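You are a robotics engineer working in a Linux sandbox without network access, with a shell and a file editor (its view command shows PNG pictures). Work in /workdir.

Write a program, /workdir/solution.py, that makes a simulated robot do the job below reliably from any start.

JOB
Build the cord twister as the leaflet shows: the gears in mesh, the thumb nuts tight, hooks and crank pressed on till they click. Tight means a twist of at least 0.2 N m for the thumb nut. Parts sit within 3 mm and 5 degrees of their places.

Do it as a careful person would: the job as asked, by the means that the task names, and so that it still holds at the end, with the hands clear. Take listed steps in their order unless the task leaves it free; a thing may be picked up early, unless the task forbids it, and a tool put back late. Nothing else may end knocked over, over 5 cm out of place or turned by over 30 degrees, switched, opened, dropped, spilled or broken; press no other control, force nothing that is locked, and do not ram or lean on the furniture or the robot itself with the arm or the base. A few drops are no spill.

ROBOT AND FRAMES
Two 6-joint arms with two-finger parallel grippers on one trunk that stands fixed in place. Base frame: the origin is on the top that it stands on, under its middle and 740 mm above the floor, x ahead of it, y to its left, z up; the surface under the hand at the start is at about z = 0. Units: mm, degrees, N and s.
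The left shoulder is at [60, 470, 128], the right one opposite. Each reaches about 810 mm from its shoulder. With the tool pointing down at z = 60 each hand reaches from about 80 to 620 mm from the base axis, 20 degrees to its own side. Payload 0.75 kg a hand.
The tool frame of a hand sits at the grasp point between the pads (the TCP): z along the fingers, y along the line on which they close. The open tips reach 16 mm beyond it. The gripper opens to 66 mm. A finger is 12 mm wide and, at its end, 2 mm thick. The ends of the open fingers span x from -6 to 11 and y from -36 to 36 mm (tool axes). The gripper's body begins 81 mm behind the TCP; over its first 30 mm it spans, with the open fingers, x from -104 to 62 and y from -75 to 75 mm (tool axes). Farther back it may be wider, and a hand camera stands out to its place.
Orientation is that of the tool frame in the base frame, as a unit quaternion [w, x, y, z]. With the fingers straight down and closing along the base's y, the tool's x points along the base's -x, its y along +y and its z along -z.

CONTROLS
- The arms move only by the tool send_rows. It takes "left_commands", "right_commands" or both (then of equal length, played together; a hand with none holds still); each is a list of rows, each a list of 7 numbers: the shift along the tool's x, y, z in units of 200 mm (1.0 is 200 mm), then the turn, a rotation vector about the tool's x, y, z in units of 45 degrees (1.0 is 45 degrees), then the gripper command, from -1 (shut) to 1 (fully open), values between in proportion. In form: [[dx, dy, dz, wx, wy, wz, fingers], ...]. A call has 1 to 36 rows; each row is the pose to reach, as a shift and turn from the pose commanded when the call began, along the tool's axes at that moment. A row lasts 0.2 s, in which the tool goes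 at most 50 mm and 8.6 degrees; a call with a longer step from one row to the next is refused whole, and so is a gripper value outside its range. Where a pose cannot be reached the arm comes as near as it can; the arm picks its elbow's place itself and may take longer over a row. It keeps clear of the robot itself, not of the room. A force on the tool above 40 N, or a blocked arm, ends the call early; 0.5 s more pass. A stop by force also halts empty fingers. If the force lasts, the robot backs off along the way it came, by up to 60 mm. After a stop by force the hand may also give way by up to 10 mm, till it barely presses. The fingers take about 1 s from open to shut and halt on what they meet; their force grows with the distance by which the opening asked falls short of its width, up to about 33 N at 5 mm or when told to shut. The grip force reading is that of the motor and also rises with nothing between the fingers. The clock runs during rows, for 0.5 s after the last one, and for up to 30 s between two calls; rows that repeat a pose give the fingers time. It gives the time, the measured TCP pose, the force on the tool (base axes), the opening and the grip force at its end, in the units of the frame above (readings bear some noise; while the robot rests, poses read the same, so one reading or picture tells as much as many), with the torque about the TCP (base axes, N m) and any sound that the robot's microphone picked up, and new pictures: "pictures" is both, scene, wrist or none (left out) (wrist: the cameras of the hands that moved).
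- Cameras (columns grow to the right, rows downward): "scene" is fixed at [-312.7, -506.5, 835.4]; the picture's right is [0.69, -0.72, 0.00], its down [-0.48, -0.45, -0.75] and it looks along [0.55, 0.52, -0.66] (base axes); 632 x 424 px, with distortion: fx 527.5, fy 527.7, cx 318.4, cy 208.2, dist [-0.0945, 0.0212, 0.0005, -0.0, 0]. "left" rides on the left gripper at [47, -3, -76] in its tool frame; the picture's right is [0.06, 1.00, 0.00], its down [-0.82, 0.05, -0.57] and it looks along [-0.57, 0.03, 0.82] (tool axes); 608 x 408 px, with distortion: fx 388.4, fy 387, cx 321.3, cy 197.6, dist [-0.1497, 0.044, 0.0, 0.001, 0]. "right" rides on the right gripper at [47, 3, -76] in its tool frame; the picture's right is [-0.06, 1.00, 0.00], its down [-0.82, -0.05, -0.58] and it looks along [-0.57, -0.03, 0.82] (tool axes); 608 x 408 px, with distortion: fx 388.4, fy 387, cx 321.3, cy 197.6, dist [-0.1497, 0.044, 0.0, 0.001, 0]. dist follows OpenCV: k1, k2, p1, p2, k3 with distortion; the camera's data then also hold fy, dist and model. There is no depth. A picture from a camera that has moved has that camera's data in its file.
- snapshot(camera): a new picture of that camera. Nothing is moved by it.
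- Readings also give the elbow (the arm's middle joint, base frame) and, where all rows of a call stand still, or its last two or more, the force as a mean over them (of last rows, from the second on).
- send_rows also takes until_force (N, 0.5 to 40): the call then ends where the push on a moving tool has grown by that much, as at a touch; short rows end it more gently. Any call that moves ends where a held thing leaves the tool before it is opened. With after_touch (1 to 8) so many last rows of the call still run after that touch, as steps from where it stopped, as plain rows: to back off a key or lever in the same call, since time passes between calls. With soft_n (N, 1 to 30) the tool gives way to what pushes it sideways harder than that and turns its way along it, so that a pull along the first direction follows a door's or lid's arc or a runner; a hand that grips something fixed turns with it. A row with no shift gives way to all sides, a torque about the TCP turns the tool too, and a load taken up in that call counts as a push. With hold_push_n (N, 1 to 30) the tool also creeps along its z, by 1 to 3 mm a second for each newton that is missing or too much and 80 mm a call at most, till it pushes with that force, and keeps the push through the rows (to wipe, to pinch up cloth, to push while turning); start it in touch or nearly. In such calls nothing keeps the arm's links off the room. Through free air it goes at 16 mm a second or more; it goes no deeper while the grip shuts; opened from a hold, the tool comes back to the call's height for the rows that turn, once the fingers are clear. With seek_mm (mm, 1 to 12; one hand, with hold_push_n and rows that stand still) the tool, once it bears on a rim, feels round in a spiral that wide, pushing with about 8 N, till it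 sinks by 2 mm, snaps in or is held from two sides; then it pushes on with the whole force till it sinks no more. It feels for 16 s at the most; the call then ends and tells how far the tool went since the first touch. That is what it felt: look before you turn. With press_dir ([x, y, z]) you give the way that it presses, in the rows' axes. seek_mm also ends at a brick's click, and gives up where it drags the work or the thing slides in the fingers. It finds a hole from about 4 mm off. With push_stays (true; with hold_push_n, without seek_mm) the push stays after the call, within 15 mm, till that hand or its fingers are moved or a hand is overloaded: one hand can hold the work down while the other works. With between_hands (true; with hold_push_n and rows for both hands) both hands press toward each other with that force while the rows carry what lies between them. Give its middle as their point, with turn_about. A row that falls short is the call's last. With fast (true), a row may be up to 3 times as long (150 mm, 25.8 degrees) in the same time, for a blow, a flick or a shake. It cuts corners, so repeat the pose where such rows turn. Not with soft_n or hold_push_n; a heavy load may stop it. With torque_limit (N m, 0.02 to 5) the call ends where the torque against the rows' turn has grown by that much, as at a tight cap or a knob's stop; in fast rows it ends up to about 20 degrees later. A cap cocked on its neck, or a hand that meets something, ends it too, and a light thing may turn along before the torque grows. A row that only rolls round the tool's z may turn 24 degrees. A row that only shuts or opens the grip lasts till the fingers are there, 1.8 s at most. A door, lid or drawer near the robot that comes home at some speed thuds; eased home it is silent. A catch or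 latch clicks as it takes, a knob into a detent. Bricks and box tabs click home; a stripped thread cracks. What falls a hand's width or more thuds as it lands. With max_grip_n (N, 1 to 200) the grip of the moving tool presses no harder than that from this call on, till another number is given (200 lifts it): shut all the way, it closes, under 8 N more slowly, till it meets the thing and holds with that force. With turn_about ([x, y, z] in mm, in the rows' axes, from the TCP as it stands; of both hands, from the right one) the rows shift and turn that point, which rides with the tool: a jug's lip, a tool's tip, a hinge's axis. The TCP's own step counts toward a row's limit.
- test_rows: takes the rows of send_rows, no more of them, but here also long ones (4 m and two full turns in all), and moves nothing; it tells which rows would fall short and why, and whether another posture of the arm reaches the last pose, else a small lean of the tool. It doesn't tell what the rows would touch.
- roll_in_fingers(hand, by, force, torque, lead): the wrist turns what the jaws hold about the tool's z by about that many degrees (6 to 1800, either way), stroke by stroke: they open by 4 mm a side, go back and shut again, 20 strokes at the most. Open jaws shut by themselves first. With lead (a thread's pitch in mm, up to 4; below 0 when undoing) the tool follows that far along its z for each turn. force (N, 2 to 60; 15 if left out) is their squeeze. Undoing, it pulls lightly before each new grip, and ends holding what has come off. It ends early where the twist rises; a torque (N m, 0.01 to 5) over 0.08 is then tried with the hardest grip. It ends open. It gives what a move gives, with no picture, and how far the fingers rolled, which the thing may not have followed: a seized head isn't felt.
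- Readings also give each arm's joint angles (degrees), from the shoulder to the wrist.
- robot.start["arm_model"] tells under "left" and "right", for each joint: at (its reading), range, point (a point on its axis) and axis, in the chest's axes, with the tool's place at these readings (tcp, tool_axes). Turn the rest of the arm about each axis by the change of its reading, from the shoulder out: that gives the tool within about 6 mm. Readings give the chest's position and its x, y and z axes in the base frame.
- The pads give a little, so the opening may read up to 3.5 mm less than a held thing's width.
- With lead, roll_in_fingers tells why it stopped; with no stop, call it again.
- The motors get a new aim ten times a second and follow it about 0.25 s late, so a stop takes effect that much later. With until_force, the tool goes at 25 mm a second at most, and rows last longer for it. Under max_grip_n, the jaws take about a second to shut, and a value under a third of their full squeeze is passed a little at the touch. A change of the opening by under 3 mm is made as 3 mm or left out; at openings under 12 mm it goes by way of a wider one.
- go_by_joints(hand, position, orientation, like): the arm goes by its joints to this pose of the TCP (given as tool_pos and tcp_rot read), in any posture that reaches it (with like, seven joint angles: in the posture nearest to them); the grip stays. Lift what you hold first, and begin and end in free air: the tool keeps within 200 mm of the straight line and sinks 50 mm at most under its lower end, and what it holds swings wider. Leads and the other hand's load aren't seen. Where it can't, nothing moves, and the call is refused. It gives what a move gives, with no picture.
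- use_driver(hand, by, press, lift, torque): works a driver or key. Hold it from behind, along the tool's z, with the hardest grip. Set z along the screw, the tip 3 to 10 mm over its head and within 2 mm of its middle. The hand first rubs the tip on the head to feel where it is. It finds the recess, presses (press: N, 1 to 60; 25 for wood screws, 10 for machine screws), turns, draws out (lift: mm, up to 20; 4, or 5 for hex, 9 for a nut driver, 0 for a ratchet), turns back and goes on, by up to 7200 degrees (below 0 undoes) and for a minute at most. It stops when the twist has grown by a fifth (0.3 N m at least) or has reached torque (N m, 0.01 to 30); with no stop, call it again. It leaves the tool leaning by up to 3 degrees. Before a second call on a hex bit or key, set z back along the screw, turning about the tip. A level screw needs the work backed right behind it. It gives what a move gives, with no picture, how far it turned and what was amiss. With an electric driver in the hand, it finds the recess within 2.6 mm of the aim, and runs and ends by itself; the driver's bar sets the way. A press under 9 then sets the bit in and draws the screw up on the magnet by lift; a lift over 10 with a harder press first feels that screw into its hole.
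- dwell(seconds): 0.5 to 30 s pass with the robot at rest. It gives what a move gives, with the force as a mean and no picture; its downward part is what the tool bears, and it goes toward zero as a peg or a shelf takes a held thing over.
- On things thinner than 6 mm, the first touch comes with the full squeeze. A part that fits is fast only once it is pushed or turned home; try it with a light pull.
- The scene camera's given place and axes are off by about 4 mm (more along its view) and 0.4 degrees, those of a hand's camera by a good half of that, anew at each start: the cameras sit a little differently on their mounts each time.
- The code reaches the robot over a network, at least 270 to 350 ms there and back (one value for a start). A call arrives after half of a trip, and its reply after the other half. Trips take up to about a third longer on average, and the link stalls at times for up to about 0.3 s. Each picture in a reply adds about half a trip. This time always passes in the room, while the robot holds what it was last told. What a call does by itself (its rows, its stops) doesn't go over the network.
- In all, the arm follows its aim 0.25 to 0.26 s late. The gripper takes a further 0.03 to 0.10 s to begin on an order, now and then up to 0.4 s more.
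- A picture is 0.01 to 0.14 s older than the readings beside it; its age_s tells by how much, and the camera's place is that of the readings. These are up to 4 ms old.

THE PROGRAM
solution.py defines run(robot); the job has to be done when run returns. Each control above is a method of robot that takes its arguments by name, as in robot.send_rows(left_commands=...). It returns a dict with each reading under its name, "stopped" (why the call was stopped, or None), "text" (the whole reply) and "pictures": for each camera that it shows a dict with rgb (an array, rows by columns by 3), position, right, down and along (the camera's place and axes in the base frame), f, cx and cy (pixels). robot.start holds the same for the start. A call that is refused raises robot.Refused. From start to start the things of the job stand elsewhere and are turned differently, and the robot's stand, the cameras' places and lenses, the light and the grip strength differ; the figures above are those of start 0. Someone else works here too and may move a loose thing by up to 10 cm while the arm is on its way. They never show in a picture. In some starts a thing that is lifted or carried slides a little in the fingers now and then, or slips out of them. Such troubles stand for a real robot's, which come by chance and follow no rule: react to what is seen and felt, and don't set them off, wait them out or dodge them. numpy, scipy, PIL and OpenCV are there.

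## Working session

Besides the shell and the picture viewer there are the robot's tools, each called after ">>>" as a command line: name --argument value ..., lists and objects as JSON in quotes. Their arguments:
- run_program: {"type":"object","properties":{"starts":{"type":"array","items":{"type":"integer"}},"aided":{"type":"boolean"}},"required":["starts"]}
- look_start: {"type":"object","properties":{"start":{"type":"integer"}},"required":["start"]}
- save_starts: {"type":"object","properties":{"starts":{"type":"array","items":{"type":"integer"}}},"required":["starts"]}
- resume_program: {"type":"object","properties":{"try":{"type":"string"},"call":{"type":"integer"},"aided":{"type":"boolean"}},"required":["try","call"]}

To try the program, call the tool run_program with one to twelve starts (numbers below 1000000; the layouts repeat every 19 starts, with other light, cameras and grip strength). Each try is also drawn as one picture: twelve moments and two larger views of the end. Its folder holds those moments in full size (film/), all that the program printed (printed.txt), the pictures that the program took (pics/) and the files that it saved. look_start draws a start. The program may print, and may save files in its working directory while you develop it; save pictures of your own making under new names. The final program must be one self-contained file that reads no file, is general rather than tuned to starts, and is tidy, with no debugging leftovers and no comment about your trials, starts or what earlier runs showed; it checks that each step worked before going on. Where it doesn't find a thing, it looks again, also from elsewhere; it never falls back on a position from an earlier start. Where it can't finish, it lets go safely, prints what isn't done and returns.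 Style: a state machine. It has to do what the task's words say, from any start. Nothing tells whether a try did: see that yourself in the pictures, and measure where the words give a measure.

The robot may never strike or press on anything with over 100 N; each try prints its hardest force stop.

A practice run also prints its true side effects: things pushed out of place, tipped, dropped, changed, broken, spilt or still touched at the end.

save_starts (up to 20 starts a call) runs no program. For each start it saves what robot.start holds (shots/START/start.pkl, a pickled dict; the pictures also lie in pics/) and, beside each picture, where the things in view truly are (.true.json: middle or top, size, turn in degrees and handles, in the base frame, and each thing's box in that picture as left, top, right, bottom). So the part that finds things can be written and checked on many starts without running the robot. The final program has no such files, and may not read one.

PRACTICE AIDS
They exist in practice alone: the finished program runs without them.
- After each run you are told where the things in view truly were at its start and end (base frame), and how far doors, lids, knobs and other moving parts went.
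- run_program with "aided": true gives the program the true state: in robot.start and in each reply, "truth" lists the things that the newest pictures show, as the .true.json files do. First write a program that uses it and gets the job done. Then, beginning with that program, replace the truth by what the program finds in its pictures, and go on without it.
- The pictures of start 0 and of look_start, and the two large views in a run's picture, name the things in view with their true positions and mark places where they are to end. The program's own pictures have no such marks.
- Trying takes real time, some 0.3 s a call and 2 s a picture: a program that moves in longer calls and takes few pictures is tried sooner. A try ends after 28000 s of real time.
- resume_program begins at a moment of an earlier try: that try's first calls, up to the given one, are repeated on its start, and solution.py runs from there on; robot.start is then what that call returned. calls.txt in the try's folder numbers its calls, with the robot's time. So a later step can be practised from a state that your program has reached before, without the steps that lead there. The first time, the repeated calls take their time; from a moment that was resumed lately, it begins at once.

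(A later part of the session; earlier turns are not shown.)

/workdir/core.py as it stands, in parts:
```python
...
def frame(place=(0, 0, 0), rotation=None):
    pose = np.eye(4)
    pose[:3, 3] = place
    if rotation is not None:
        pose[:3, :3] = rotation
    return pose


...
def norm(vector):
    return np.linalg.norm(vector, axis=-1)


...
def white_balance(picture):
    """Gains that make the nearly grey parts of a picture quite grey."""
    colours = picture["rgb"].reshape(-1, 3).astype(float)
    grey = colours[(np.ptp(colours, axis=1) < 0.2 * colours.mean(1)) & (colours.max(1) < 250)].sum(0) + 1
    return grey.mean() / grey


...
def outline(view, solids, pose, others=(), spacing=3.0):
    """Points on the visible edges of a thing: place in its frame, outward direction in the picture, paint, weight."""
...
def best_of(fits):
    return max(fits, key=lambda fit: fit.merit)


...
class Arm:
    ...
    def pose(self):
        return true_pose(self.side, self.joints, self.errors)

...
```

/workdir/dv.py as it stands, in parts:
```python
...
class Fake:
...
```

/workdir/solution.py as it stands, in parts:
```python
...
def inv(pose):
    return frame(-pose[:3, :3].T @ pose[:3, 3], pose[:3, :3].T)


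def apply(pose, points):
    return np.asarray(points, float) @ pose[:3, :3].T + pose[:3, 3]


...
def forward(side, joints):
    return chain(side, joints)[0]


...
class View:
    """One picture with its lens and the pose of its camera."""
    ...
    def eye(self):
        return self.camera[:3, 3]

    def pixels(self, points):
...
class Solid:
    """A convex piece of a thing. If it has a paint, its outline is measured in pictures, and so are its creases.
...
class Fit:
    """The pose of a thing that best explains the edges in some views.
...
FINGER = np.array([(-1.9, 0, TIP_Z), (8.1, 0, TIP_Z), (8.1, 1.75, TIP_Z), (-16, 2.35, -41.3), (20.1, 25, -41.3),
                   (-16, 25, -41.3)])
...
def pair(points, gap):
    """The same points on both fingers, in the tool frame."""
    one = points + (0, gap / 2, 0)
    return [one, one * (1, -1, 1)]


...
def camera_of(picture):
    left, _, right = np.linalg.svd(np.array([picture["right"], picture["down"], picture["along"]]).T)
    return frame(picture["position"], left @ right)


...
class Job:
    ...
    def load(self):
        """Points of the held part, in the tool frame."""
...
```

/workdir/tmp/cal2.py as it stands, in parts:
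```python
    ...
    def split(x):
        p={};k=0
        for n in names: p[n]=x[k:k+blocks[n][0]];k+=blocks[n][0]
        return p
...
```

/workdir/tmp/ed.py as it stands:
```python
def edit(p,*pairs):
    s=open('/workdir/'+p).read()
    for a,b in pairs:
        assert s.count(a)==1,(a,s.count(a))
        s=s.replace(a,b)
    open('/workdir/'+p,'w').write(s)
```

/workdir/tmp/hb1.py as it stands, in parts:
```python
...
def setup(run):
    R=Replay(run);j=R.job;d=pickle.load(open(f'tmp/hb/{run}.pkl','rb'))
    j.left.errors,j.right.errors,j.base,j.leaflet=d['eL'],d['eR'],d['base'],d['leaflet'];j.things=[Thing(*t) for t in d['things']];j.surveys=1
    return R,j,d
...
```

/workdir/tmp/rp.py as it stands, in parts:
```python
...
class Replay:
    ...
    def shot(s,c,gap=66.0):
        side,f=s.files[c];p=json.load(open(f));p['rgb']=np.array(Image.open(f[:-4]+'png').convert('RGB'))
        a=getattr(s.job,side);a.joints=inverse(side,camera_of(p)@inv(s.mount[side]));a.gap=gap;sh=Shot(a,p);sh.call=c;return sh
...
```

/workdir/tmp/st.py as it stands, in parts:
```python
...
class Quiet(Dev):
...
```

>>> resume_program --try "047_start170" --call 72

```text
start 170: the program ran to its end; ended at 568 s after 117 calls; force stops 0; side effects: tw middle is still touched; picture: runs/052_start170/film.png
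truly, at the start (base frame, mm): twister base middle [354.0, 216.0, 29.0], turned -178.0 degrees; middle gear middle [359.0, 379.0, 11.0], turned -6.0 degrees; crank gear middle [301.0, 612.0, 21.0], turned -71.0 degrees; small gear middle [138.0, 68.0, 21.0], turned -161.0 degrees; spacer sleeve middle [129.0, 210.0, 13.0], turned -33.0 degrees; small gear middle [455.0, 632.0, 21.0], turned -78.0 degrees; spacer sleeve middle [309.0, 474.0, 13.0], turned 42.0 degrees; small gear middle [432.0, 337.0, 21.0], turned 73.0 degrees; spacer sleeve middle [444.0, 464.0, 13.0], turned -151.0 degrees; cover plate middle [265.0, -12.0, 13.0], turned 89.0 degrees; thumb nut middle [510.0, 523.0, 7.0], turned -28.0 degrees; cord hook middle [303.0, 379.0, 8.0], turned 9.0 degrees; thumb nut middle [208.0, 399.0, 7.0], turned 83.0 degrees; cord hook middle [447.0, 44.0, 8.0], turned -167.0 degrees; thumb nut middle [54.0, 151.0, 7.0], turned 96.0 degrees; cord hook middle [488.0, -106.0, 8.0], turned -82.0 degrees
truly, at the end (base frame, mm): twister base middle [354.0, 216.0, 29.0], turned -178.0 degrees; middle gear middle [326.0, 209.0, 36.0], turned 104.0 degrees; crank gear middle [301.0, 612.0, 21.0], turned -71.0 degrees; small gear middle [138.0, 68.0, 21.0], turned -161.0 degrees; spacer sleeve middle [129.0, 210.0, 13.0], turned -33.0 degrees; spacer sleeve middle [309.0, 474.0, 13.0], turned 42.0 degrees; spacer sleeve middle [444.0, 464.0, 13.0], turned -151.0 degrees; cover plate middle [265.0, -12.0, 13.0], turned 89.0 degrees; cord hook middle [293.0, 386.0, 6.0], turned 22.0 degrees; thumb nut middle [208.0, 399.0, 7.0], turned 83.0 degrees; cord hook middle [447.0, 44.0, 8.0], turned -167.0 degrees; thumb nut middle [54.0, 151.0, 7.0], turned 96.0 degrees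; cord hook middle [488.0, -106.0, 8.0], turned -82.0 degrees; hand crank middle [426.0, -27.0, 12.0], turned -146.0 degrees; peg board middle [382.0, 2.0, 13.0], turned -93.0 degrees; top bar middle [210.0, -480.0, 22.0], turned -90.0 degrees
0.1  0.1]
  down 16.0 24.0 [ 2.5 -1.4] 18.2
Step 1, insert: the middle gear does not go on
recover (array([324., 209.,  34.]), 22) [334. 202.  50.]
carry (array([324., 209.,  34.]), 22) [333. 204.  90.]
  hold 0.21 [-4.4 -0.6 12.1 -0.2  1.7 -0.4]
  base 0.90 219 [-0.8 -0.7 -0.6  0.1 -0.1  0.1]
insert (array([324., 209.,  34.]), 22) [334. 204.  75.]
  over [ 0.2  0.2  0.3 -0.2 -0.1 -0. ]
  down 16.0 24.3 [ 1.7 -1.1] 18.8
Step 1, insert: the middle gear does not go on
recover (array([324., 209.,  34.]), 22) [336. 202.  50.]
carry (array([324., 209.,  34.]), 22) [336. 203.  91.]
  hold 0.24 [ 3.5 -0.3 -3.8 -0.9 14.6 -0. ]
  base 0.89 212 [-0.8 -0.6 -0.5  0.  -0.1  0.1]
insert (array([324., 209.,  34.]), 22) [334. 206.  75.]
  over [ 0.6  0.1  0.3 -0.1  0.  -0. ]
  down 16.0 24.4 [ 2.1 -2.4] 17.6
Step 1, insert: the middle gear does not go on
recover (array([324., 209.,  34.]), 22) [334. 204.  50.]
put_down (array([324., 209.,  34.]), 22) [334. 205.  91.]
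  hold 0.22 [-5.  -0.7 11.9  0.  -2.8  0. ]
plan (array([284., 344.,  11.]), 0) [286. 345.  70.]
locate (array([284., 344.,  11.]), 0) [286. 345.  70.]
grasp (array([282., 347.,  12.]), 1) [286. 342.  82.]
  hold 0.25 [ 12.    0.1 -12.1  -0.1  42.7  -0.2]
carry (array([282., 346.,  13.]), 2) [283. 346.  67.]
  hold 0.26 [ 11.6  -0.2 -11.6   0.7  41.3   0.2]
  base 0.89 208 [-0.9 -0.9 -0.3  0.  -0.1  0.1]
insert (array([282., 346.,  13.]), 2) [334. 207.  75.]
  over [-0.1 -0.6  0.4 -0.2  0.1  0.1]
  down 16.0 24.2 [ 2.4 -2.5] 16.9
Step 1, insert: the middle gear does not go on
recover (array([282., 346.,  13.]), 2) [337. 204.  50.]
carry (array([282., 346.,  13.]), 2) [337. 206.  93.]
  hold 0.25 [ 4.1 -0.  -1.5 -0.2 19.8  0.3]
  base 0.89 207 [-0.7 -0.9 -0.3  0.  -0.2  0.1]
insert (array([282., 346.,  13.]), 2) [334. 207.  73.]
  over [-1.1 -0.2  0.4  0.   0.3  0.1]
  down 16.0 24.3 [ 1.2 -2.3] 15.7
Step 1, insert: the middle gear does not go on
recover (array([282., 346.,  13.]), 2) [335. 204.  51.]
carry (array([282., 346.,  13.]), 2) [334. 205.  92.]
  hold 0.25 [ 4.   0.  -1.5 -0.7 20.2  0.2]
  base 0.88 204 [-1.  -0.6 -0.5  0.  -0.1  0.1]
insert (array([282., 346.,  13.]), 2) [335. 208.  73.]
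  over [ 0.3  0.2  0.6 -0.1 -0.   0. ]
  down 16.0 24.6 [ 2.6 -2.3] 17.3
Step 1, insert: the middle gear does not go on
recover (array([282., 346.,  13.]), 2) [335. 204.  50.]
Not done: middle gear, crank gear, small gear, small gear, small gear, sleeve, sleeve, sleeve, cover, nut, nut, nut, hook, hook, hook, crank
```

```bash
cd /workdir; export PYTHONPATH=$PYTHONPATH:.:tmp; cp tmp/final_046.py solution.py; cat > tmp/mt.py <<'EOF'
from hb1 import *
np.set_printoptions(suppress=True,precision=1)
def fitm(st,side):
    a=getattr(Quiet(Fake(st)),side);p=st['pictures'][side];m=inv(forward(side,a.joints))@camera_of(p)
    fingers=[Solid(c,'finger') for c in pair(FINGER,a.gap)]
    f=Fit([View(p,m)],fingers,np.eye(4),(3,3,3,.25,.25,.25),(16,10,6,3,2));return f,m,a
rows=[]
for f in sorted(glob.glob('shots/*/start.pkl'),key=lambda f:int(f.split('/')[1]))[-60:]:
    st=pickle.load(open(f,'rb'));ft,m,a=fitm(st,'left');rows.append((int(f.split('/')[1]),ft.support,ft.count,*ft.step))
A=np.array(rows);print(len(A),np.percentile(A[:,1:],[0,10,50,90,100],0));print(A[A[:,0]==170])
R,j,d=setup('047_start170');T=[]
st=R.start
for c,gap in((0,66),(62,38),(68,22)):
    if c: sh=R.shot(c,gap);rgb=np.array(Image.open(R.files[c][1][:-4]+'png').convert('RGB'));px=lambda P:sh.pixels(apply(sh.tool,P))
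    else: v=View(st['pictures']['left'],j.left.mount);rgb=st['pictures']['left']['rgb'];px=v.pixels
    im=np.ascontiguousarray(rgb[:,:,::-1])
    for P in pair(FINGER,gap):
        for q in px(P): 
            if abs(q).max()<3000: cv2.circle(im,tuple(np.int32(q).tolist()),3,(0,0,255),-1)
    T.append(cv2.resize(im[::-1,::-1],(500,336)))
cv2.imwrite('tmp/a.png',np.hstack(T))
EOF
python3 tmp/mt.py
```

```text
57 [[  0.3  96.   -4.1  -4.5 -13.4  -0.5  -0.2  -0.4]
 [  0.7 192.   -2.1  -2.2  -3.9  -0.3  -0.1  -0.2]
 [  0.8 237.    0.6  -0.6  -1.1  -0.1   0.   -0. ]
 [  0.8 257.4   3.5   1.5   1.9   0.1   0.2   0.2]
 [  0.8 279.    5.4   2.3   3.5   0.4   0.3   0.9]]
[[170.    0.3  96.    4.5  -4.5 -13.4  -0.4  -0.1   0.9]]
```

View /workdir/tmp/a.png

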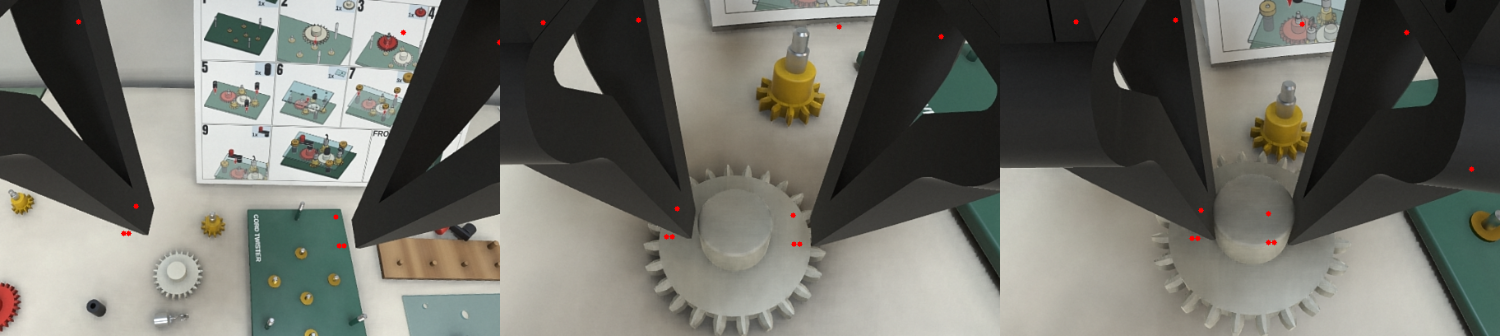

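```bash
cd /workdir; cmp solution.py tmp/final_046.py && echo same; cat tmp/mt.py; grep -n "fingers" src/d_arm.py | head -40; sed -n 1,90p src/d_arm.py
```

```text
same
from hb1 import *
np.set_printoptions(suppress=True,precision=1)
def fitm(st,side):
    a=getattr(Quiet(Fake(st)),side);p=st['pictures'][side];m=inv(forward(side,a.joints))@camera_of(p)
    fingers=[Solid(c,'finger') for c in pair(FINGER,a.gap)]
    f=Fit([View(p,m)],fingers,np.eye(4),(3,3,3,.25,.25,.25),(16,10,6,3,2));return f,m,a
rows=[]
for f in sorted(glob.glob('shots/*/start.pkl'),key=lambda f:int(f.split('/')[1]))[-60:]:
    st=pickle.load(open(f,'rb'));ft,m,a=fitm(st,'left');rows.append((int(f.split('/')[1]),ft.support,ft.count,*ft.step))
A=np.array(rows);print(len(A),np.percentile(A[:,1:],[0,10,50,90,100],0));print(A[A[:,0]==170])
R,j,d=setup('047_start170');T=[]
st=R.start
for c,gap in((0,66),(62,38),(68,22)):
    if c: sh=R.shot(c,gap);rgb=np.array(Image.open(R.files[c][1][:-4]+'png').convert('RGB'));px=lambda P:sh.pixels(apply(sh.tool,P))
    else: v=View(st['pictures']['left'],j.left.mount);rgb=st['pictures']['left']['rgb'];px=v.pixels
    im=np.ascontiguousarray(rgb[:,:,::-1])
    for P in pair(FINGER,gap):
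        for q in px(P): 
            if abs(q).max()<3000: cv2.circle(im,tuple(np.int32(q).tolist()),3,(0,0,255),-1)
    T.append(cv2.resize(im[::-1,::-1],(500,336)))
cv2.imwrite('tmp/a.png',np.hstack(T))
7:# Six joint offsets, the give of five joints under load (degrees per N m), and the seat of the fingers.
59:        fingers = [Solid(corners, "finger") for corners in pair(FINGER, self.gap)]
60:        fit = Fit([View(picture, self.mount)], fingers, np.eye(4), (3, 3, 3, 0.25, 0.25, 0.25), (16, 10, 6, 3, 2))
194:        fingers = [apply(self.tool, side) for side in pair(FINGER_SHADOW, arm.gap)]
195:        super().__init__(picture, self.tool @ arm.mount, fingers, arm.gains)

# ---------------------------------------------------------------------------
# An arm. Its poses are true poses: readings corrected by a model of its errors that is learnt from the base.
# ---------------------------------------------------------------------------

WIDE, SHUT = 66.0, 0.0
# Six joint offsets, the give of five joints under load (degrees per N m), and the seat of the fingers.
ERRORS_EXPECTED = np.r_[np.zeros(6), 0.05, 0.05, 0.3, 0.1, 0.0, np.zeros(6)]
ERRORS_SPREAD = np.array([1.5, 1, 1, 2, 2, 2.5, 0.06, 0.12, 0.4, 0.3, 0.1, 0.4, 0.3, 0.6, 0.15, 0.15, 0.1])
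SIGHTING_NOISE = np.diag([0.2, 0.2, 0.2, 0.06, 0.06, 0.06]) ** 2


class Trouble(Exception):
    """A step did not go as planned."""


class OutOfReach(Trouble):
    """The arm has no way to a pose."""


def weight_torques(side, joints):
    tool, points, axes = chain(side, joints)
    masses = [((points[1] + points[2]) / 2, 0.8), ((points[2] + points[3]) / 2, 0.7),
              (apply(tool, (-15, 0, -120)), 0.7)]
    torques = np.zeros(6)
    for joint in range(1, 6):
        for place, mass in masses[min(joint - 1, 2):]:
            lever = place - points[joint]
            torques[joint] += (axes[joint, 1] * lever[0] - axes[joint, 0] * lever[1]) * mass * 9.81e-3
    return torques


def joint_errors(side, joints, errors):
    return errors[:6] + np.r_[0, errors[6:11]] * weight_torques(side, joints)


def true_pose(side, joints, errors):
    return forward(side, joints + joint_errors(side, joints, errors)) @ frame(errors[11:14], turn(errors[14:]))


def camera_of(picture):
    left, _, right = np.linalg.svd(np.array([picture["right"], picture["down"], picture["along"]]).T)
    return frame(picture["position"], left @ right)


def eased(count):
    share = np.arange(1, count + 1) / count
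    return share - 0.6 * np.sin(2 * np.pi * share) / (2 * np.pi)


class Arm:
    def __init__(self, robot, side):
        self.robot, self.side = robot, side
        self.errors, self.slack, self.opening = ERRORS_EXPECTED.copy(), np.zeros(6), WIDE
        self.failures, self.clicked = [], False
        self.read(robot.start)
        picture = robot.start["pictures"][side]
        self.mount, self.gains = inv(forward(side, self.joints)) @ camera_of(picture), white_balance(picture)
        fingers = [Solid(corners, "finger") for corners in pair(FINGER, self.gap)]
        fit = Fit([View(picture, self.mount)], fingers, np.eye(4), (3, 3, 3, 0.25, 0.25, 0.25), (16, 10, 6, 3, 2))
        if fit.support > 0.4:
            self.mount = inv(fit.pose) @ self.mount

    def read(self, reply):
        w, x, y, z = reply[self.side + "_tcp_rot"]
        self.reply, self.gap = reply, reply[self.side + "_finger_gap"]
        tool = frame(reply[self.side + "_tool_pos"], Rotation.from_quat([x, y, z, w]).as_matrix())
        self.joints = inverse(self.side, tool)
        self.push, self.twist = reply[self.side + "_ft_force"][2], reply[self.side + "_torque"][2]
        self.clicked |= any(sound in str(reply.get("heard")) for sound in ("snap", "click"))

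    @property
    def pose(self):
        return true_pose(self.side, self.joints, self.errors)

    def solve(self, pose):
        """The joint readings at which the tool truly has this pose, or None."""
        joints = inverse(self.side, pose @ inv(frame(self.errors[11:14], turn(self.errors[14:]))))
        return joints - joint_errors(self.side, joints, self.errors) if 16 < joints[2] < 184 else None

    def reaches(self, pose):
        return within_limits(self.solve(pose))

    def can_follow(self, path):
        """Whether the joints can go through these readings, or nearly."""
        return (all(joints is not None for joints in path)
                and abs(path - np.clip(path, JOINT_LOW, JOINT_HIGH)).max() < 13
                and abs(np.diff([self.joints, *path], axis=0)).max() < 90)

    def look(self):
```

```bash
cd /workdir; export PYTHONPATH=$PYTHONPATH:.:tmp; grep -n "class Fit" -A75 src/*.py | cut -d- -f3- | head -120; ls shots | wc -l; ls -d */ | head -80
```

```text
src/b_vision.py:218:class Fit:
    """The pose of a thing that best explains the edges in some views.

    spread is the doubt about the guess, as six figures (shift and turn) or as a covariance, in the axes and about
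    the origin of the guess. support is the share of the expected outline that lies on an edge; merit weighs how much
    of it does against how much does not.
    """

    def __init__(self, views, solids, guess, spread, reaches=(10, 6, 3, 2), others=()):
        spread = np.asarray(spread, float)
        prior = np.diag(1 / spread ** 2) if spread.ndim == 1 else np.linalg.inv(spread)
        self.pose, self.step, self.evidence = guess, np.zeros(6), np.zeros((6, 6))
        for reach in reaches:
            edges, expected = [], 0.0
            for view in views:
                points, normals, paints, weights = outline(view, solids, self.pose, others)
                if len(points):
                    pixels = view.pixels(apply(self.pose, points))
                    offsets, good = find_edges(view, pixels, normals, paints, reach)
                    found = pixels + normals * offsets[:, None]
                    edges.append((view, points[good], normals[good], found[good], weights[good]))
                    expected += weights.sum()
            if sum(len(edge[1]) for edge in edges) < 6:
                self.support, self.count, self.merit = 0.0, 0, -np.inf
                return
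            weights = np.concatenate([edge[4] for edge in edges])
            for attempt in range(4):
                misses = self._misses(edges, guess, self.step)
                if attempt == 0:
                    slopes = np.array([self._misses(edges, guess, self.step + 0.01 * axis) - misses
                                       for axis in np.eye(6)]).T / 0.01
                trust = weights / (1 + (misses / max(0.6, reach / (2 + attempt))) ** 2) ** 2
                self.evidence = slopes.T @ (slopes * trust[:, None])
                self.step -= np.linalg.solve(self.evidence + prior, slopes.T @ (trust * misses) + prior @ self.step)
            self.pose = guess @ frame(self.step[:3], turn(self.step[3:]))
            near = abs(self._misses(edges, guess, self.step)) < 1.0
            self.support, self.count = weights[near].sum() / expected, int(near.sum())
            self.merit = (self.support - 0.35) * expected

    @staticmethod
    def _misses(edges, guess, step):
        pose = guess @ frame(step[:3], turn(step[3:]))
        return np.concatenate([((view.pixels(apply(pose, points)) - found) * normals).sum(1)
                               for view, points, normals, found, _ in edges])


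def scan(views, solids, poses, reach, others=(), axes=(X, Y)):
    """Slide each pose up to reach mm along two axes until its outline lies best on edges. The best ones come first."""
    scale = max(view.focal[0] / norm(poses[0][:3, 3] - view.eye) for view in views)
    steps = [np.linspace(-reach, reach, 2 * count + 1) if count else [0.0]
             for count in np.int32(np.minimum(reach * scale * norm(np.array(axes)) / 1.3, 14))]
    shifts, ranked = np.stack(np.meshgrid(*steps), -1).reshape(-1, 2), []
    for pose in poses:
        score = np.zeros(len(shifts))
        for view in views:
            points, normals, paints, weights = outline(view, solids, pose, others)
            every = 1 + len(points) // 100
            points, normals = apply(pose, points[::every]), normals[::every]
            paints, weights = paints[::every], weights[::every]
            pixels = view.pixels(points)
            slides = [view.pixels(points + axis) - pixels for axis in axes]
            pixels = pixels + shifts[:, None, :1] * slides[0] + shifts[:, None, 1:] * slides[1]
            for index in np.unique(paints):
                mine = paints == index
                slope = view.colours(pixels[:, mine], paint_slopes(view, index))
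                fall = -(slope * normals[mine]).sum(-1)
                fall = abs(fall) if list(PAINTS.values())[index][0] is None else np.maximum(fall, 0)
                score += (fall / (fall + 1.5) * (fall / (norm(slope) + 1e-6)) ** 2 - 0.2) @ weights[mine] * every
        ranked.append((score.max(), shifted(pose, shifts[score.argmax()] @ np.array(axes))))
    return [pose for _, pose in sorted(ranked, key=lambda entry: -entry[0])]


def best_of(fits):
    return max(fits, key=lambda fit: fit.merit)


57
__pycache__/
dev/
pics/
runs/
shots/
src/
start0/
tmp/
```

```bash
cd /workdir; cat tmp/hb1.py; cat build.py; diff <(cat tmp/final_046.py) tmp/final_048.py
```

```text
"""hook benchmark: hb1.py tag [globs]"""
from rp import *
import multiprocessing as mp,core,sys
def setup(run):
    R=Replay(run);j=R.job;d=pickle.load(open(f'tmp/hb/{run}.pkl','rb'))
    j.left.errors,j.right.errors,j.base,j.leaflet=d['eL'],d['eR'],d['base'],d['leaflet'];j.things=[Thing(*t) for t in d['things']];j.surveys=1
    return R,j,d
def test(run):
    R,j,d=setup(run);S=[R.shot(c) for c in d['calls']];seen=[];ident=core.identify;t0=time.time()
    def spy(kind,views,*a,**k):
        t=ident(kind,views,*a,**k);t.calls=[v.call for v in views];t.raw=t.score;seen.append(t);return t
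    core.identify=spy;F=find_things(S,{'hook':3},j.fixed(),j.things,j.doubt,lambda p:True,False);core.identify=ident
    return run,d['T'],[dict(pose=t.pose,score=t.score,raw=t.raw,calls=t.calls,mid=t.middle,chosen=t in F) for t in seen],time.time()-t0
def report(res):
    rows=[];false=[]
    for run,T,C,dt in res:
        for c,yaw in T:
            near=[x for x in C if norm((x['mid']-c)[:2])<22]
            b=max(near,key=lambda x:x['score'],default=None)
            rows.append((run[9:],0,0,99,False) if b is None else (run[9:],b['score'],wrap(heading(b['pose'][:,2])-yaw+90),norm((b['mid']-c)[:2]),b['chosen']))
        if len(T)==3: false+=[(x['score'],run[9:],np.int32(x['mid'][:2]).tolist()) for x in C if all(norm((x['mid']-c)[:2])>35 for c,_ in T)]
    sc=np.array([r[1] for r in rows]);he=np.abs([r[2] for r in rows])
    print('n',len(rows),'score pct',np.percentile(sc,[0,3,10,25,50]).round(2),'heading<25',(he<25).sum(),'>155',(he>155).sum(),'other',((he>=25)&(he<=155)).sum(),'unchosen',sum(not r[4] for r in rows),'time %.0f'%np.mean([r[3] for r in res]))
    print('low',[(r[0],round(float(r[1]),2),round(r[2])) for r in sorted(rows,key=lambda r:r[1])[:8]])
    print('false',[(round(float(f[0]),2),*f[1:]) for f in sorted(false)[::-1][:8]])
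if __name__=='__main__':
    res=mp.Pool(2,maxtasksperchild=1).map(test,[r for p in sys.argv[2].split(',') for r in runs(p)],1);pickle.dump(res,open(f'tmp/hb_{sys.argv[1]}.pkl','wb'));report(res)
import sys,glob,re
parts=sorted(glob.glob('/workdir/src/[a-z]_*.py'))
txt='\n'.join(open(p).read().rstrip('\n')+'\n' for p in parts)
txt=re.sub(r'\n{4,}','\n\n\n',txt)
open('/workdir/core.py','w').write(txt)
if len(sys.argv)>1:
    if sys.argv[1]=='final':
        txt=re.sub(r'\n    def note\(self, \*words\):\n        pass\n','',txt)
        txt=re.sub(r'^ *self\.note\(.*\)\n','',txt,flags=re.M)
        assert 'note' not in txt
    else: txt+='\n\n'+open('/workdir/dev/devhead.py').read()+'\n'+open(sys.argv[1]).read()
    compile(txt,'solution.py','exec')
    open('/workdir/solution.py','w').write(txt)
835a836,837
> # A large gear that has fallen on the base may lean on a pin.
> PROPPED = {kind: lying((0, 0, 8), 19, (0, 7.5), 30, 21) for kind in ("middle gear", "crank gear")}
850a853,856
>     @property
>     def propped(self):
>         return self.kind in PROPPED and 8 < tilt_of(self.pose) < 45
> 
1031a1038
>             poses += [shifted(pose, place) for pose in PROPPED.get(kind, []) if floor]
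1228a1236,1238
>     if thing.propped:
>         slope = frame(thing.pose[:3, 3], turn(towards(bore + 90) * tilt_of(thing.pose)))
>         return slope @ grip_on(Thing(thing.kind, np.eye(4)), yaw, pitch)
1240a1251,1253
>     if thing.propped:
>         return [(abs(pitch) / 12 + abs(aside) / 15, heading(thing.pose[:, 2]) + yaw + aside, pitch)
>                 for yaw in (0, 180) for aside in (0, 30, -30, 60, -60) for pitch in (0, 15, -15, 30, -30)]
```

```bash
cd /workdir; export PYTHONPATH=$PYTHONPATH:.:tmp; cat > tmp/mt2.py <<'E'
from hb1 import *
np.set_printoptions(suppress=True,precision=1,linewidth=160)
def fits(st,side):
    a=getattr(Quiet(Fake(st)),side);p=st['pictures'][side];m=inv(forward(side,a.joints))@camera_of(p)
    fingers=[Solid(c,'finger') for c in pair(FINGER,a.gap)]
    V=[View(p,m)];sp=(3,3,3,.25,.25,.25);r=(16,10,6,3,2)
    f0=Fit(V,fingers,np.eye(4),sp,r)
    F=[Fit(V,fingers,frame((x,y,0)),sp,r) for x in (0,-3,3) for y in (0,-3,3)]
    return f0,F
def one(f):
    st=pickle.load(open(f,'rb'));out=[]
    for side in('left','right'):
        t=time.time();f0,F=fits(st,side);b=best_of(F)
        out.append((int(f.split('/')[1]),side=='left',f0.support*100,b.support*100,*f0.pose[:3,3],*b.pose[:3,3],time.time()-t))
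    return out
if __name__=='__main__':
    A=np.array([r for o in mp.Pool(2).map(one,sorted(glob.glob('shots/*/start.pkl'),key=lambda f:int(f.split('/')[1]))) for r in o])
    for s in(1,0):
        B=A[A[:,1]==s];print(len(B));print(np.percentile(B[:,2:],[0,10,50,90,100],0))
        print(B[(norm(B[:,4:7]-B[:,7:10])>0.4)|(B[:,2]<55)])
E
timeout 250 python3 tmp/mt2.py; grep -n "^def norm" -A3 core.py
```

```text
57
[[ 33.   74.6  -4.1  -4.5 -13.4  -4.1  -5.9  -8.2   0.3]
 [ 74.7  77.2  -2.1  -2.2  -3.9  -2.1  -2.2  -3.9   0.3]
 [ 79.5  79.9   0.6  -0.6  -1.1   0.4  -0.6  -1.    0.3]
 [ 81.   81.4   3.5   1.5   1.9   3.2   1.5   1.9   0.3]
 [ 82.5  87.1   5.4   2.3   3.5   5.4   2.3   3.5   0.4]]
[[160.    1.   61.9  87.1   0.9  -0.   -3.3   2.5  -1.6  -8.2   0.3]
 [170.    1.   33.   78.    4.5  -4.5 -13.4  -0.2  -5.9   1.4   0.3]]
57
[[42.5 73.7 -5.1 -3.1 -4.9 -5.1 -3.1 -8.2  0.3]
 [74.5 76.4 -2.1 -1.5 -2.7 -2.1 -1.5 -3.   0.3]
 [79.  79.3  0.7  0.1  0.5  0.8  0.1  0.4  0.3]
 [81.  81.4  2.5  1.8  3.6  2.7  2.1  3.4  0.3]
 [82.4 86.4  3.6  3.2  5.   3.6  3.4  5.   0.3]]
[[143.    0.   42.5  79.6   0.9   1.7   4.5   3.3   3.4  -1.4   0.3]
 [170.    0.   49.3  86.4   0.3  -0.7  -1.    2.6   1.7  -8.2   0.3]]
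81:def norm(vector):
82-    return np.linalg.norm(vector, axis=-1)
83-
84-
```

```bash
cd /workdir; export PYTHONPATH=$PYTHONPATH:.:tmp; cat > tmp/mt3.py <<'E'
from mt2 import *
rows=[]
for n,side in((160,'left'),(170,'left'),(170,'right'),(143,'right')):
    st=pickle.load(open(f'shots/{n}/start.pkl','rb'));f0,F=fits(st,side)
    F2=[]
    a=getattr(Quiet(Fake(st)),side);p=st['pictures'][side];m=inv(forward(side,a.joints))@camera_of(p);v=View(p,m)
    print(n,side)
    for f in F: print('  ',round(f.support,2),f.count,round(f.merit,1),f.pose[:3,3],Rotation.from_matrix(f.pose[:3,:3]).as_rotvec(degrees=True))
    T=[]
    for f in(f0,best_of(F)):
        im=cv2.resize(np.ascontiguousarray(p['rgb'][:,:,::-1]),None,fx=1.5,fy=1.5)
        pts,_,_,_=outline(v,[Solid(c,'finger') for c in pair(FINGER,a.gap)],f.pose,())
        for q in v.pixels(apply(f.pose,pts)): cv2.circle(im,tuple(np.int32(q*1.5+.25).tolist()),1,(0,0,255),-1)
        T.append(im[230:])
    rows.append(np.hstack(T))
cv2.imwrite('tmp/a.png',np.vstack(rows))
E
python3 tmp/mt3.py
```

```text
160 left
   0.62 172 74.7 [ 0.9 -0.  -3.3] [ 0.2 -0.2  0.3]
   0.87 167 99.8 [ 2.5 -1.6 -8.2] [ 0.3  0.  -0.3]
   0.62 169 74.2 [ 0.9 -0.  -3.3] [ 0.2 -0.1  0.3]
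   0.64 174 78.4 [ 0.9 -0.  -3.2] [ 0.2 -0.2  0.3]
   0.53 139 48.0 [ 1.3 -2.7 -4.8] [ 0.4 -0.1 -0.7]
   0.4 123 16.2 [-0.7  0.8 -0.4] [ 0.1 -0.2 -0.4]
   0.87 168 100.4 [ 2.5 -1.6 -8.2] [ 0.3  0.  -0.3]
   0.87 169 101.1 [ 2.5 -1.6 -8.2] [ 0.3  0.  -0.3]
   0.63 171 76.5 [ 0.9 -0.  -3.3] [ 0.2 -0.2  0.3]
170 left
   0.33 96 -5.8 [  4.5  -4.5 -13.4] [-0.4 -0.1  0.9]
   0.78 245 135.1 [-0.2 -5.9  1.4] [0.2 0.1 0.6]
   0.66 89 41.8 [  4.8  -4.8 -14.5] [-0.3 -0.   0.8]
   0.29 84 -18.5 [-2.1  0.1  0.5] [-0.1  0.1  0. ]
   0.59 180 73.6 [-0.3 -6.1  0.8] [0.1 0.1 0.1]
   0.26 95 -31.7 [-3.7  1.3  4.2] [ 0.1  0.2 -0.1]
   0.25 79 -30.5 [ 1.  -1.4  2.3] [-0.   0.1  0. ]
   0.5 94 27.8 [ 2.7 -2.8 -7.7] [-0.4  0.4  1.4]
   0.18 56 -52.5 [2.3 2.2 1.3] [ 0.   0.1 -0. ]
170 right
   0.49 150 43.6 [ 0.3 -0.7 -1. ] [ 0.2 -0.3 -0.8]
   0.51 155 49.7 [ 0.1 -0.9 -0.2] [ 0.2 -0.3 -0.9]
   0.55 152 54.7 [ 0.6  3.8 -1.8] [ 0.1 -0.2  0.7]
   0.31 97 -13.2 [-1.5 -1.6  1.3] [-0.1 -0.1  0.2]
   0.36 120 3.1 [-1.6 -1.6  1.8] [ 0.1 -0.1  0.3]
   0.57 158 60.4 [ 0.8  3.6 -2.4] [ 0.1 -0.2  0.7]
   0.86 172 102.4 [ 2.6  1.7 -8.2] [ 0.2 -0.1 -0. ]
   0.51 155 48.3 [ 0.  -1.  -0.1] [ 0.2 -0.3 -0.9]
   0.9 159 97.1 [ 2.8  1.7 -8.6] [-0.  -0.1 -0.1]
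143 right
   0.42 141 24.8 [0.9 1.7 4.5] [ 0.1 -0.3  0.5]
   0.36 100 3.8 [ 2.  -3.4 -2. ] [ 0.2 -0.1  0.1]
   0.8 222 124.4 [ 3.3  3.4 -1.4] [-0.1 -0.2  0.1]
   0.24 75 -36.6 [-1.5  0.6 -0.1] [ 0.  -0.2 -0.1]
   0.2 68 -52.0 [-4.3 -1.   1.1] [-0.1 -0.   0. ]
   0.2 55 -41.9 [ 0.2  1.8 -2.8] [-0.1 -0.  -0. ]
   0.8 222 124.4 [ 3.3  3.4 -1.4] [-0.1 -0.2  0.1]
   0.34 93 -1.5 [ 3.5 -3.3 -2.4] [ 0.3 -0.5 -1.7]
   0.8 222 124.4 [ 3.3  3.4 -1.4] [-0.1 -0.2  0.1]
```

View /workdir/tmp/a.png

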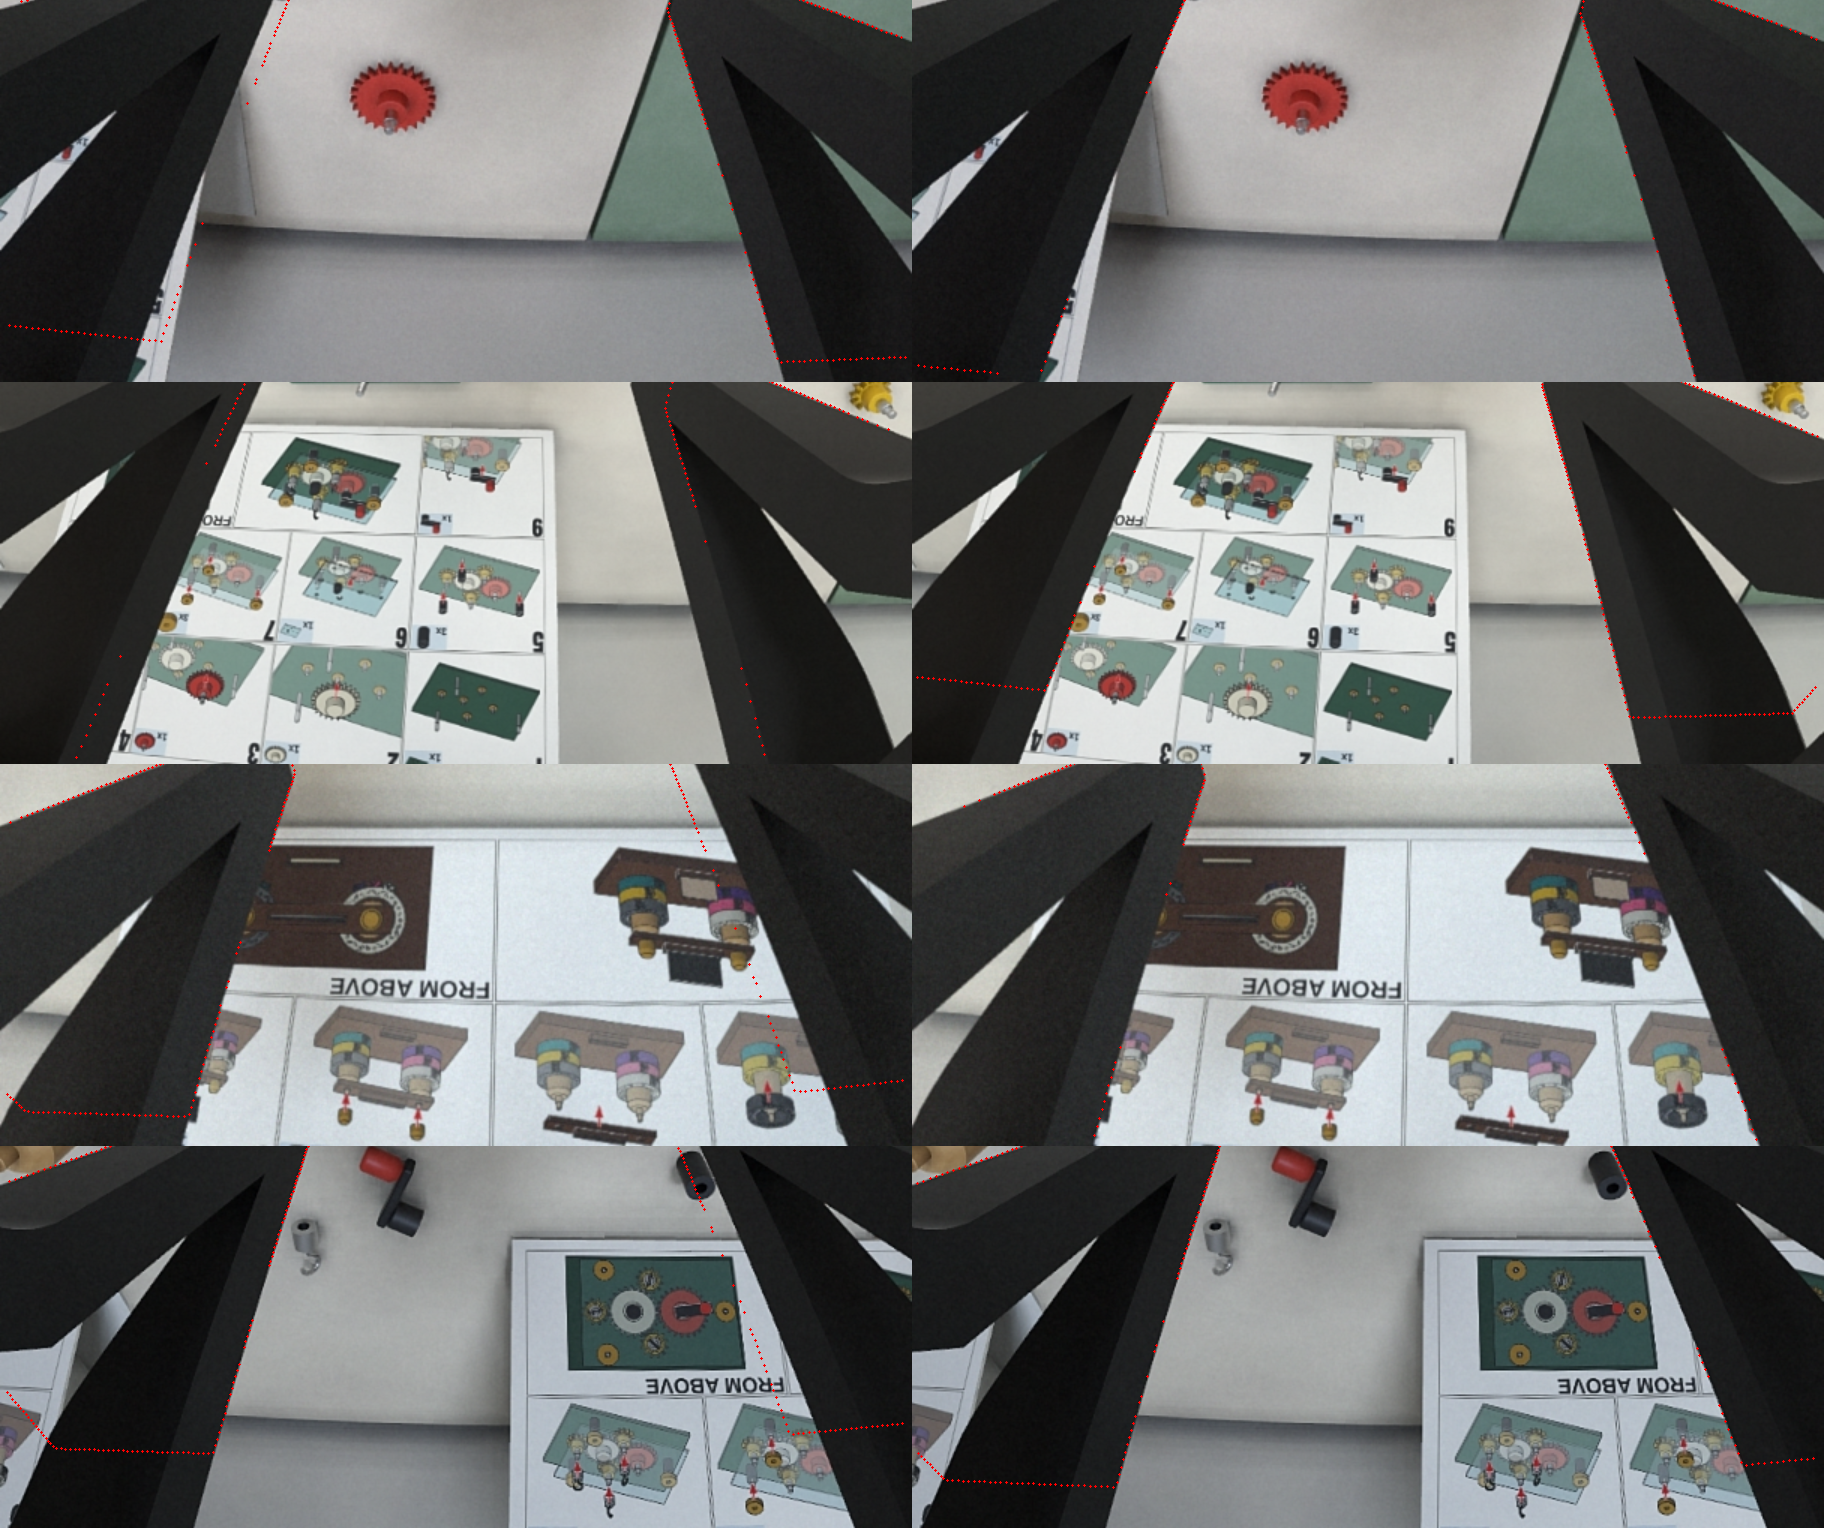

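```bash
cd /workdir; export PYTHONPATH=$PYTHONPATH:.:tmp; grep -n "^import\|^from" core.py; python3 - <<'E'
from ed import edit
edit('src/d_arm.py',('''        picture = robot.start["pictures"][side]
        self.mount, self.gains = inv(forward(side, self.joints)) @ camera_of(picture), white_balance(picture)
        fingers = [Solid(corners, "finger") for corners in pair(FINGER, self.gap)]
        fit = Fit([View(picture, self.mount)], fingers, np.eye(4), (3, 3, 3, 0.25, 0.25, 0.25), (16, 10, 6, 3, 2))
        if fit.support > 0.4:
            self.mount = inv(fit.pose) @ self.mount
''','''        picture = robot.start["pictures"][side]
        self.mount, self.gains = self.camera_mount(picture), white_balance(picture)

    def camera_mount(self, picture):
        """Where the camera sits on the hand, judged by where it sees the fingers."""
        given = inv(forward(self.side, self.joints)) @ camera_of(picture)
        views, fingers = [View(picture, given)], [Solid(corners, "finger") for corners in pair(FINGER, self.gap)]
        guesses = [frame((x, y, z)) for x in (0, -3, 3) for y in (0, -4, 4) for z in (0, -5, 5)]
        fits = [Fit(views, fingers, guess, (3, 3, 3, 0.25, 0.25, 0.25), (16, 10, 6, 3, 2)) for guess in guesses]
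        fit = max(fits, key=lambda fit: fit.merit - 0.1 * norm(fit.pose[:3, 3]) ** 2)
        return inv(fit.pose) @ given if fit.support > 0.4 else given
'''))
E
python3 build.py; cat > tmp/mt4.py <<'E'
from mt2 import *
def one(f):
    st=pickle.load(open(f,'rb'));out=[]
    for side in('left','right'):
        f0,F=fits(st,side);b=best_of(F);a=getattr(Quiet(Fake(st)),side);p=st['pictures'][side];m=inv(forward(side,a.joints))@camera_of(p)
        t=time.time();P=m@inv(a.camera_mount(p));D=inv(b.pose)@P
        out.append((int(f.split('/')[1]),side=='left',norm((P-f0.pose)[:3,3]),norm((P-b.pose)[:3,3]),norm(Rotation.from_matrix(D[:3,:3]).as_rotvec(degrees=True)),*P[:3,3],time.time()-t))
    return out
A=np.array([r for o in mp.Pool(2).map(one,sorted(glob.glob('shots/*/start.pkl'),key=lambda f:int(f.split('/')[1]))) for r in o])
np.set_printoptions(precision=2)
print(np.percentile(A[:,2:],[0,10,50,90,100],0));print(A[(A[:,2]>.4)|(A[:,3]>.4)])
E
timeout 400 python3 tmp/mt4.py
```

```text
6:import collections
7:import itertools
9:import cv2
10:import numpy as np
11:from scipy.spatial.transform import Rotation
[[ 0.    0.    0.   -5.09 -5.91 -8.21  0.42]
 [ 0.    0.    0.   -2.11 -1.92 -3.27  0.44]
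 [ 0.01  0.01  0.    0.58 -0.26 -0.36  0.47]
 [ 0.06  0.02  0.01  2.78  1.65  2.94  0.53]
 [15.59  0.3   0.04  5.39  3.45  4.99  0.64]]
[[143.     0.     6.61   0.     0.     3.31   3.45  -1.44   0.52]
 [160.     1.     5.41   0.     0.01   2.47  -1.65  -8.21   0.44]
 [170.     1.    15.59   0.     0.    -0.22  -5.91   1.38   0.43]
 [170.     0.     7.96   0.     0.     2.64   1.67  -8.19   0.44]]
```

```bash
cd /workdir; python3 build.py final; awk 'length>120' solution.py | wc -l; cp solution.py tmp/final_052.py; rm -rf tmp/src_052; cp -r src tmp/src_052; diff tmp/final_046.py solution.py; python3 -m pyflakes solution.py 2>/dev/null
```

```text
0
630,634c630,639
<         self.mount, self.gains = inv(forward(side, self.joints)) @ camera_of(picture), white_balance(picture)
<         fingers = [Solid(corners, "finger") for corners in pair(FINGER, self.gap)]
<         fit = Fit([View(picture, self.mount)], fingers, np.eye(4), (3, 3, 3, 0.25, 0.25, 0.25), (16, 10, 6, 3, 2))
<         if fit.support > 0.4:
<             self.mount = inv(fit.pose) @ self.mount
---
>         self.mount, self.gains = self.camera_mount(picture), white_balance(picture)
> 
>     def camera_mount(self, picture):
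>         """Where the camera sits on the hand, judged by where it sees the fingers."""
>         given = inv(forward(self.side, self.joints)) @ camera_of(picture)
>         views, fingers = [View(picture, given)], [Solid(corners, "finger") for corners in pair(FINGER, self.gap)]
>         guesses = [frame((x, y, z)) for x in (0, -3, 3) for y in (0, -4, 4) for z in (0, -5, 5)]
>         fits = [Fit(views, fingers, guess, (3, 3, 3, 0.25, 0.25, 0.25), (16, 10, 6, 3, 2)) for guess in guesses]
>         fit = max(fits, key=lambda fit: fit.merit - 0.1 * norm(fit.pose[:3, 3]) ** 2)
>         return inv(fit.pose) @ given if fit.support > 0.4 else given
835a841,842
> # A large gear that has fallen on the base may lean on a pin.
> PROPPED = {kind: lying((0, 0, 8), 19, (0, 7.5), 30, 21) for kind in ("middle gear", "crank gear")}
850a858,861
>     @property
>     def propped(self):
>         return self.kind in PROPPED and 8 < tilt_of(self.pose) < 45
> 
1031a1043
>             poses += [shifted(pose, place) for pose in PROPPED.get(kind, []) if floor]
1228a1241,1243
>     if thing.propped:
>         slope = frame(thing.pose[:3, 3], turn(towards(bore + 90) * tilt_of(thing.pose)))
>         return slope @ grip_on(Thing(thing.kind, np.eye(4)), yaw, pitch)
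1240a1256,1258
>     if thing.propped:
>         return [(abs(pitch) / 12 + abs(aside) / 15, heading(thing.pose[:, 2]) + yaw + aside, pitch)
>                 for yaw in (0, 180) for aside in (0, 30, -30, 60, -60) for pitch in (0, 15, -15, 30, -30)]
```

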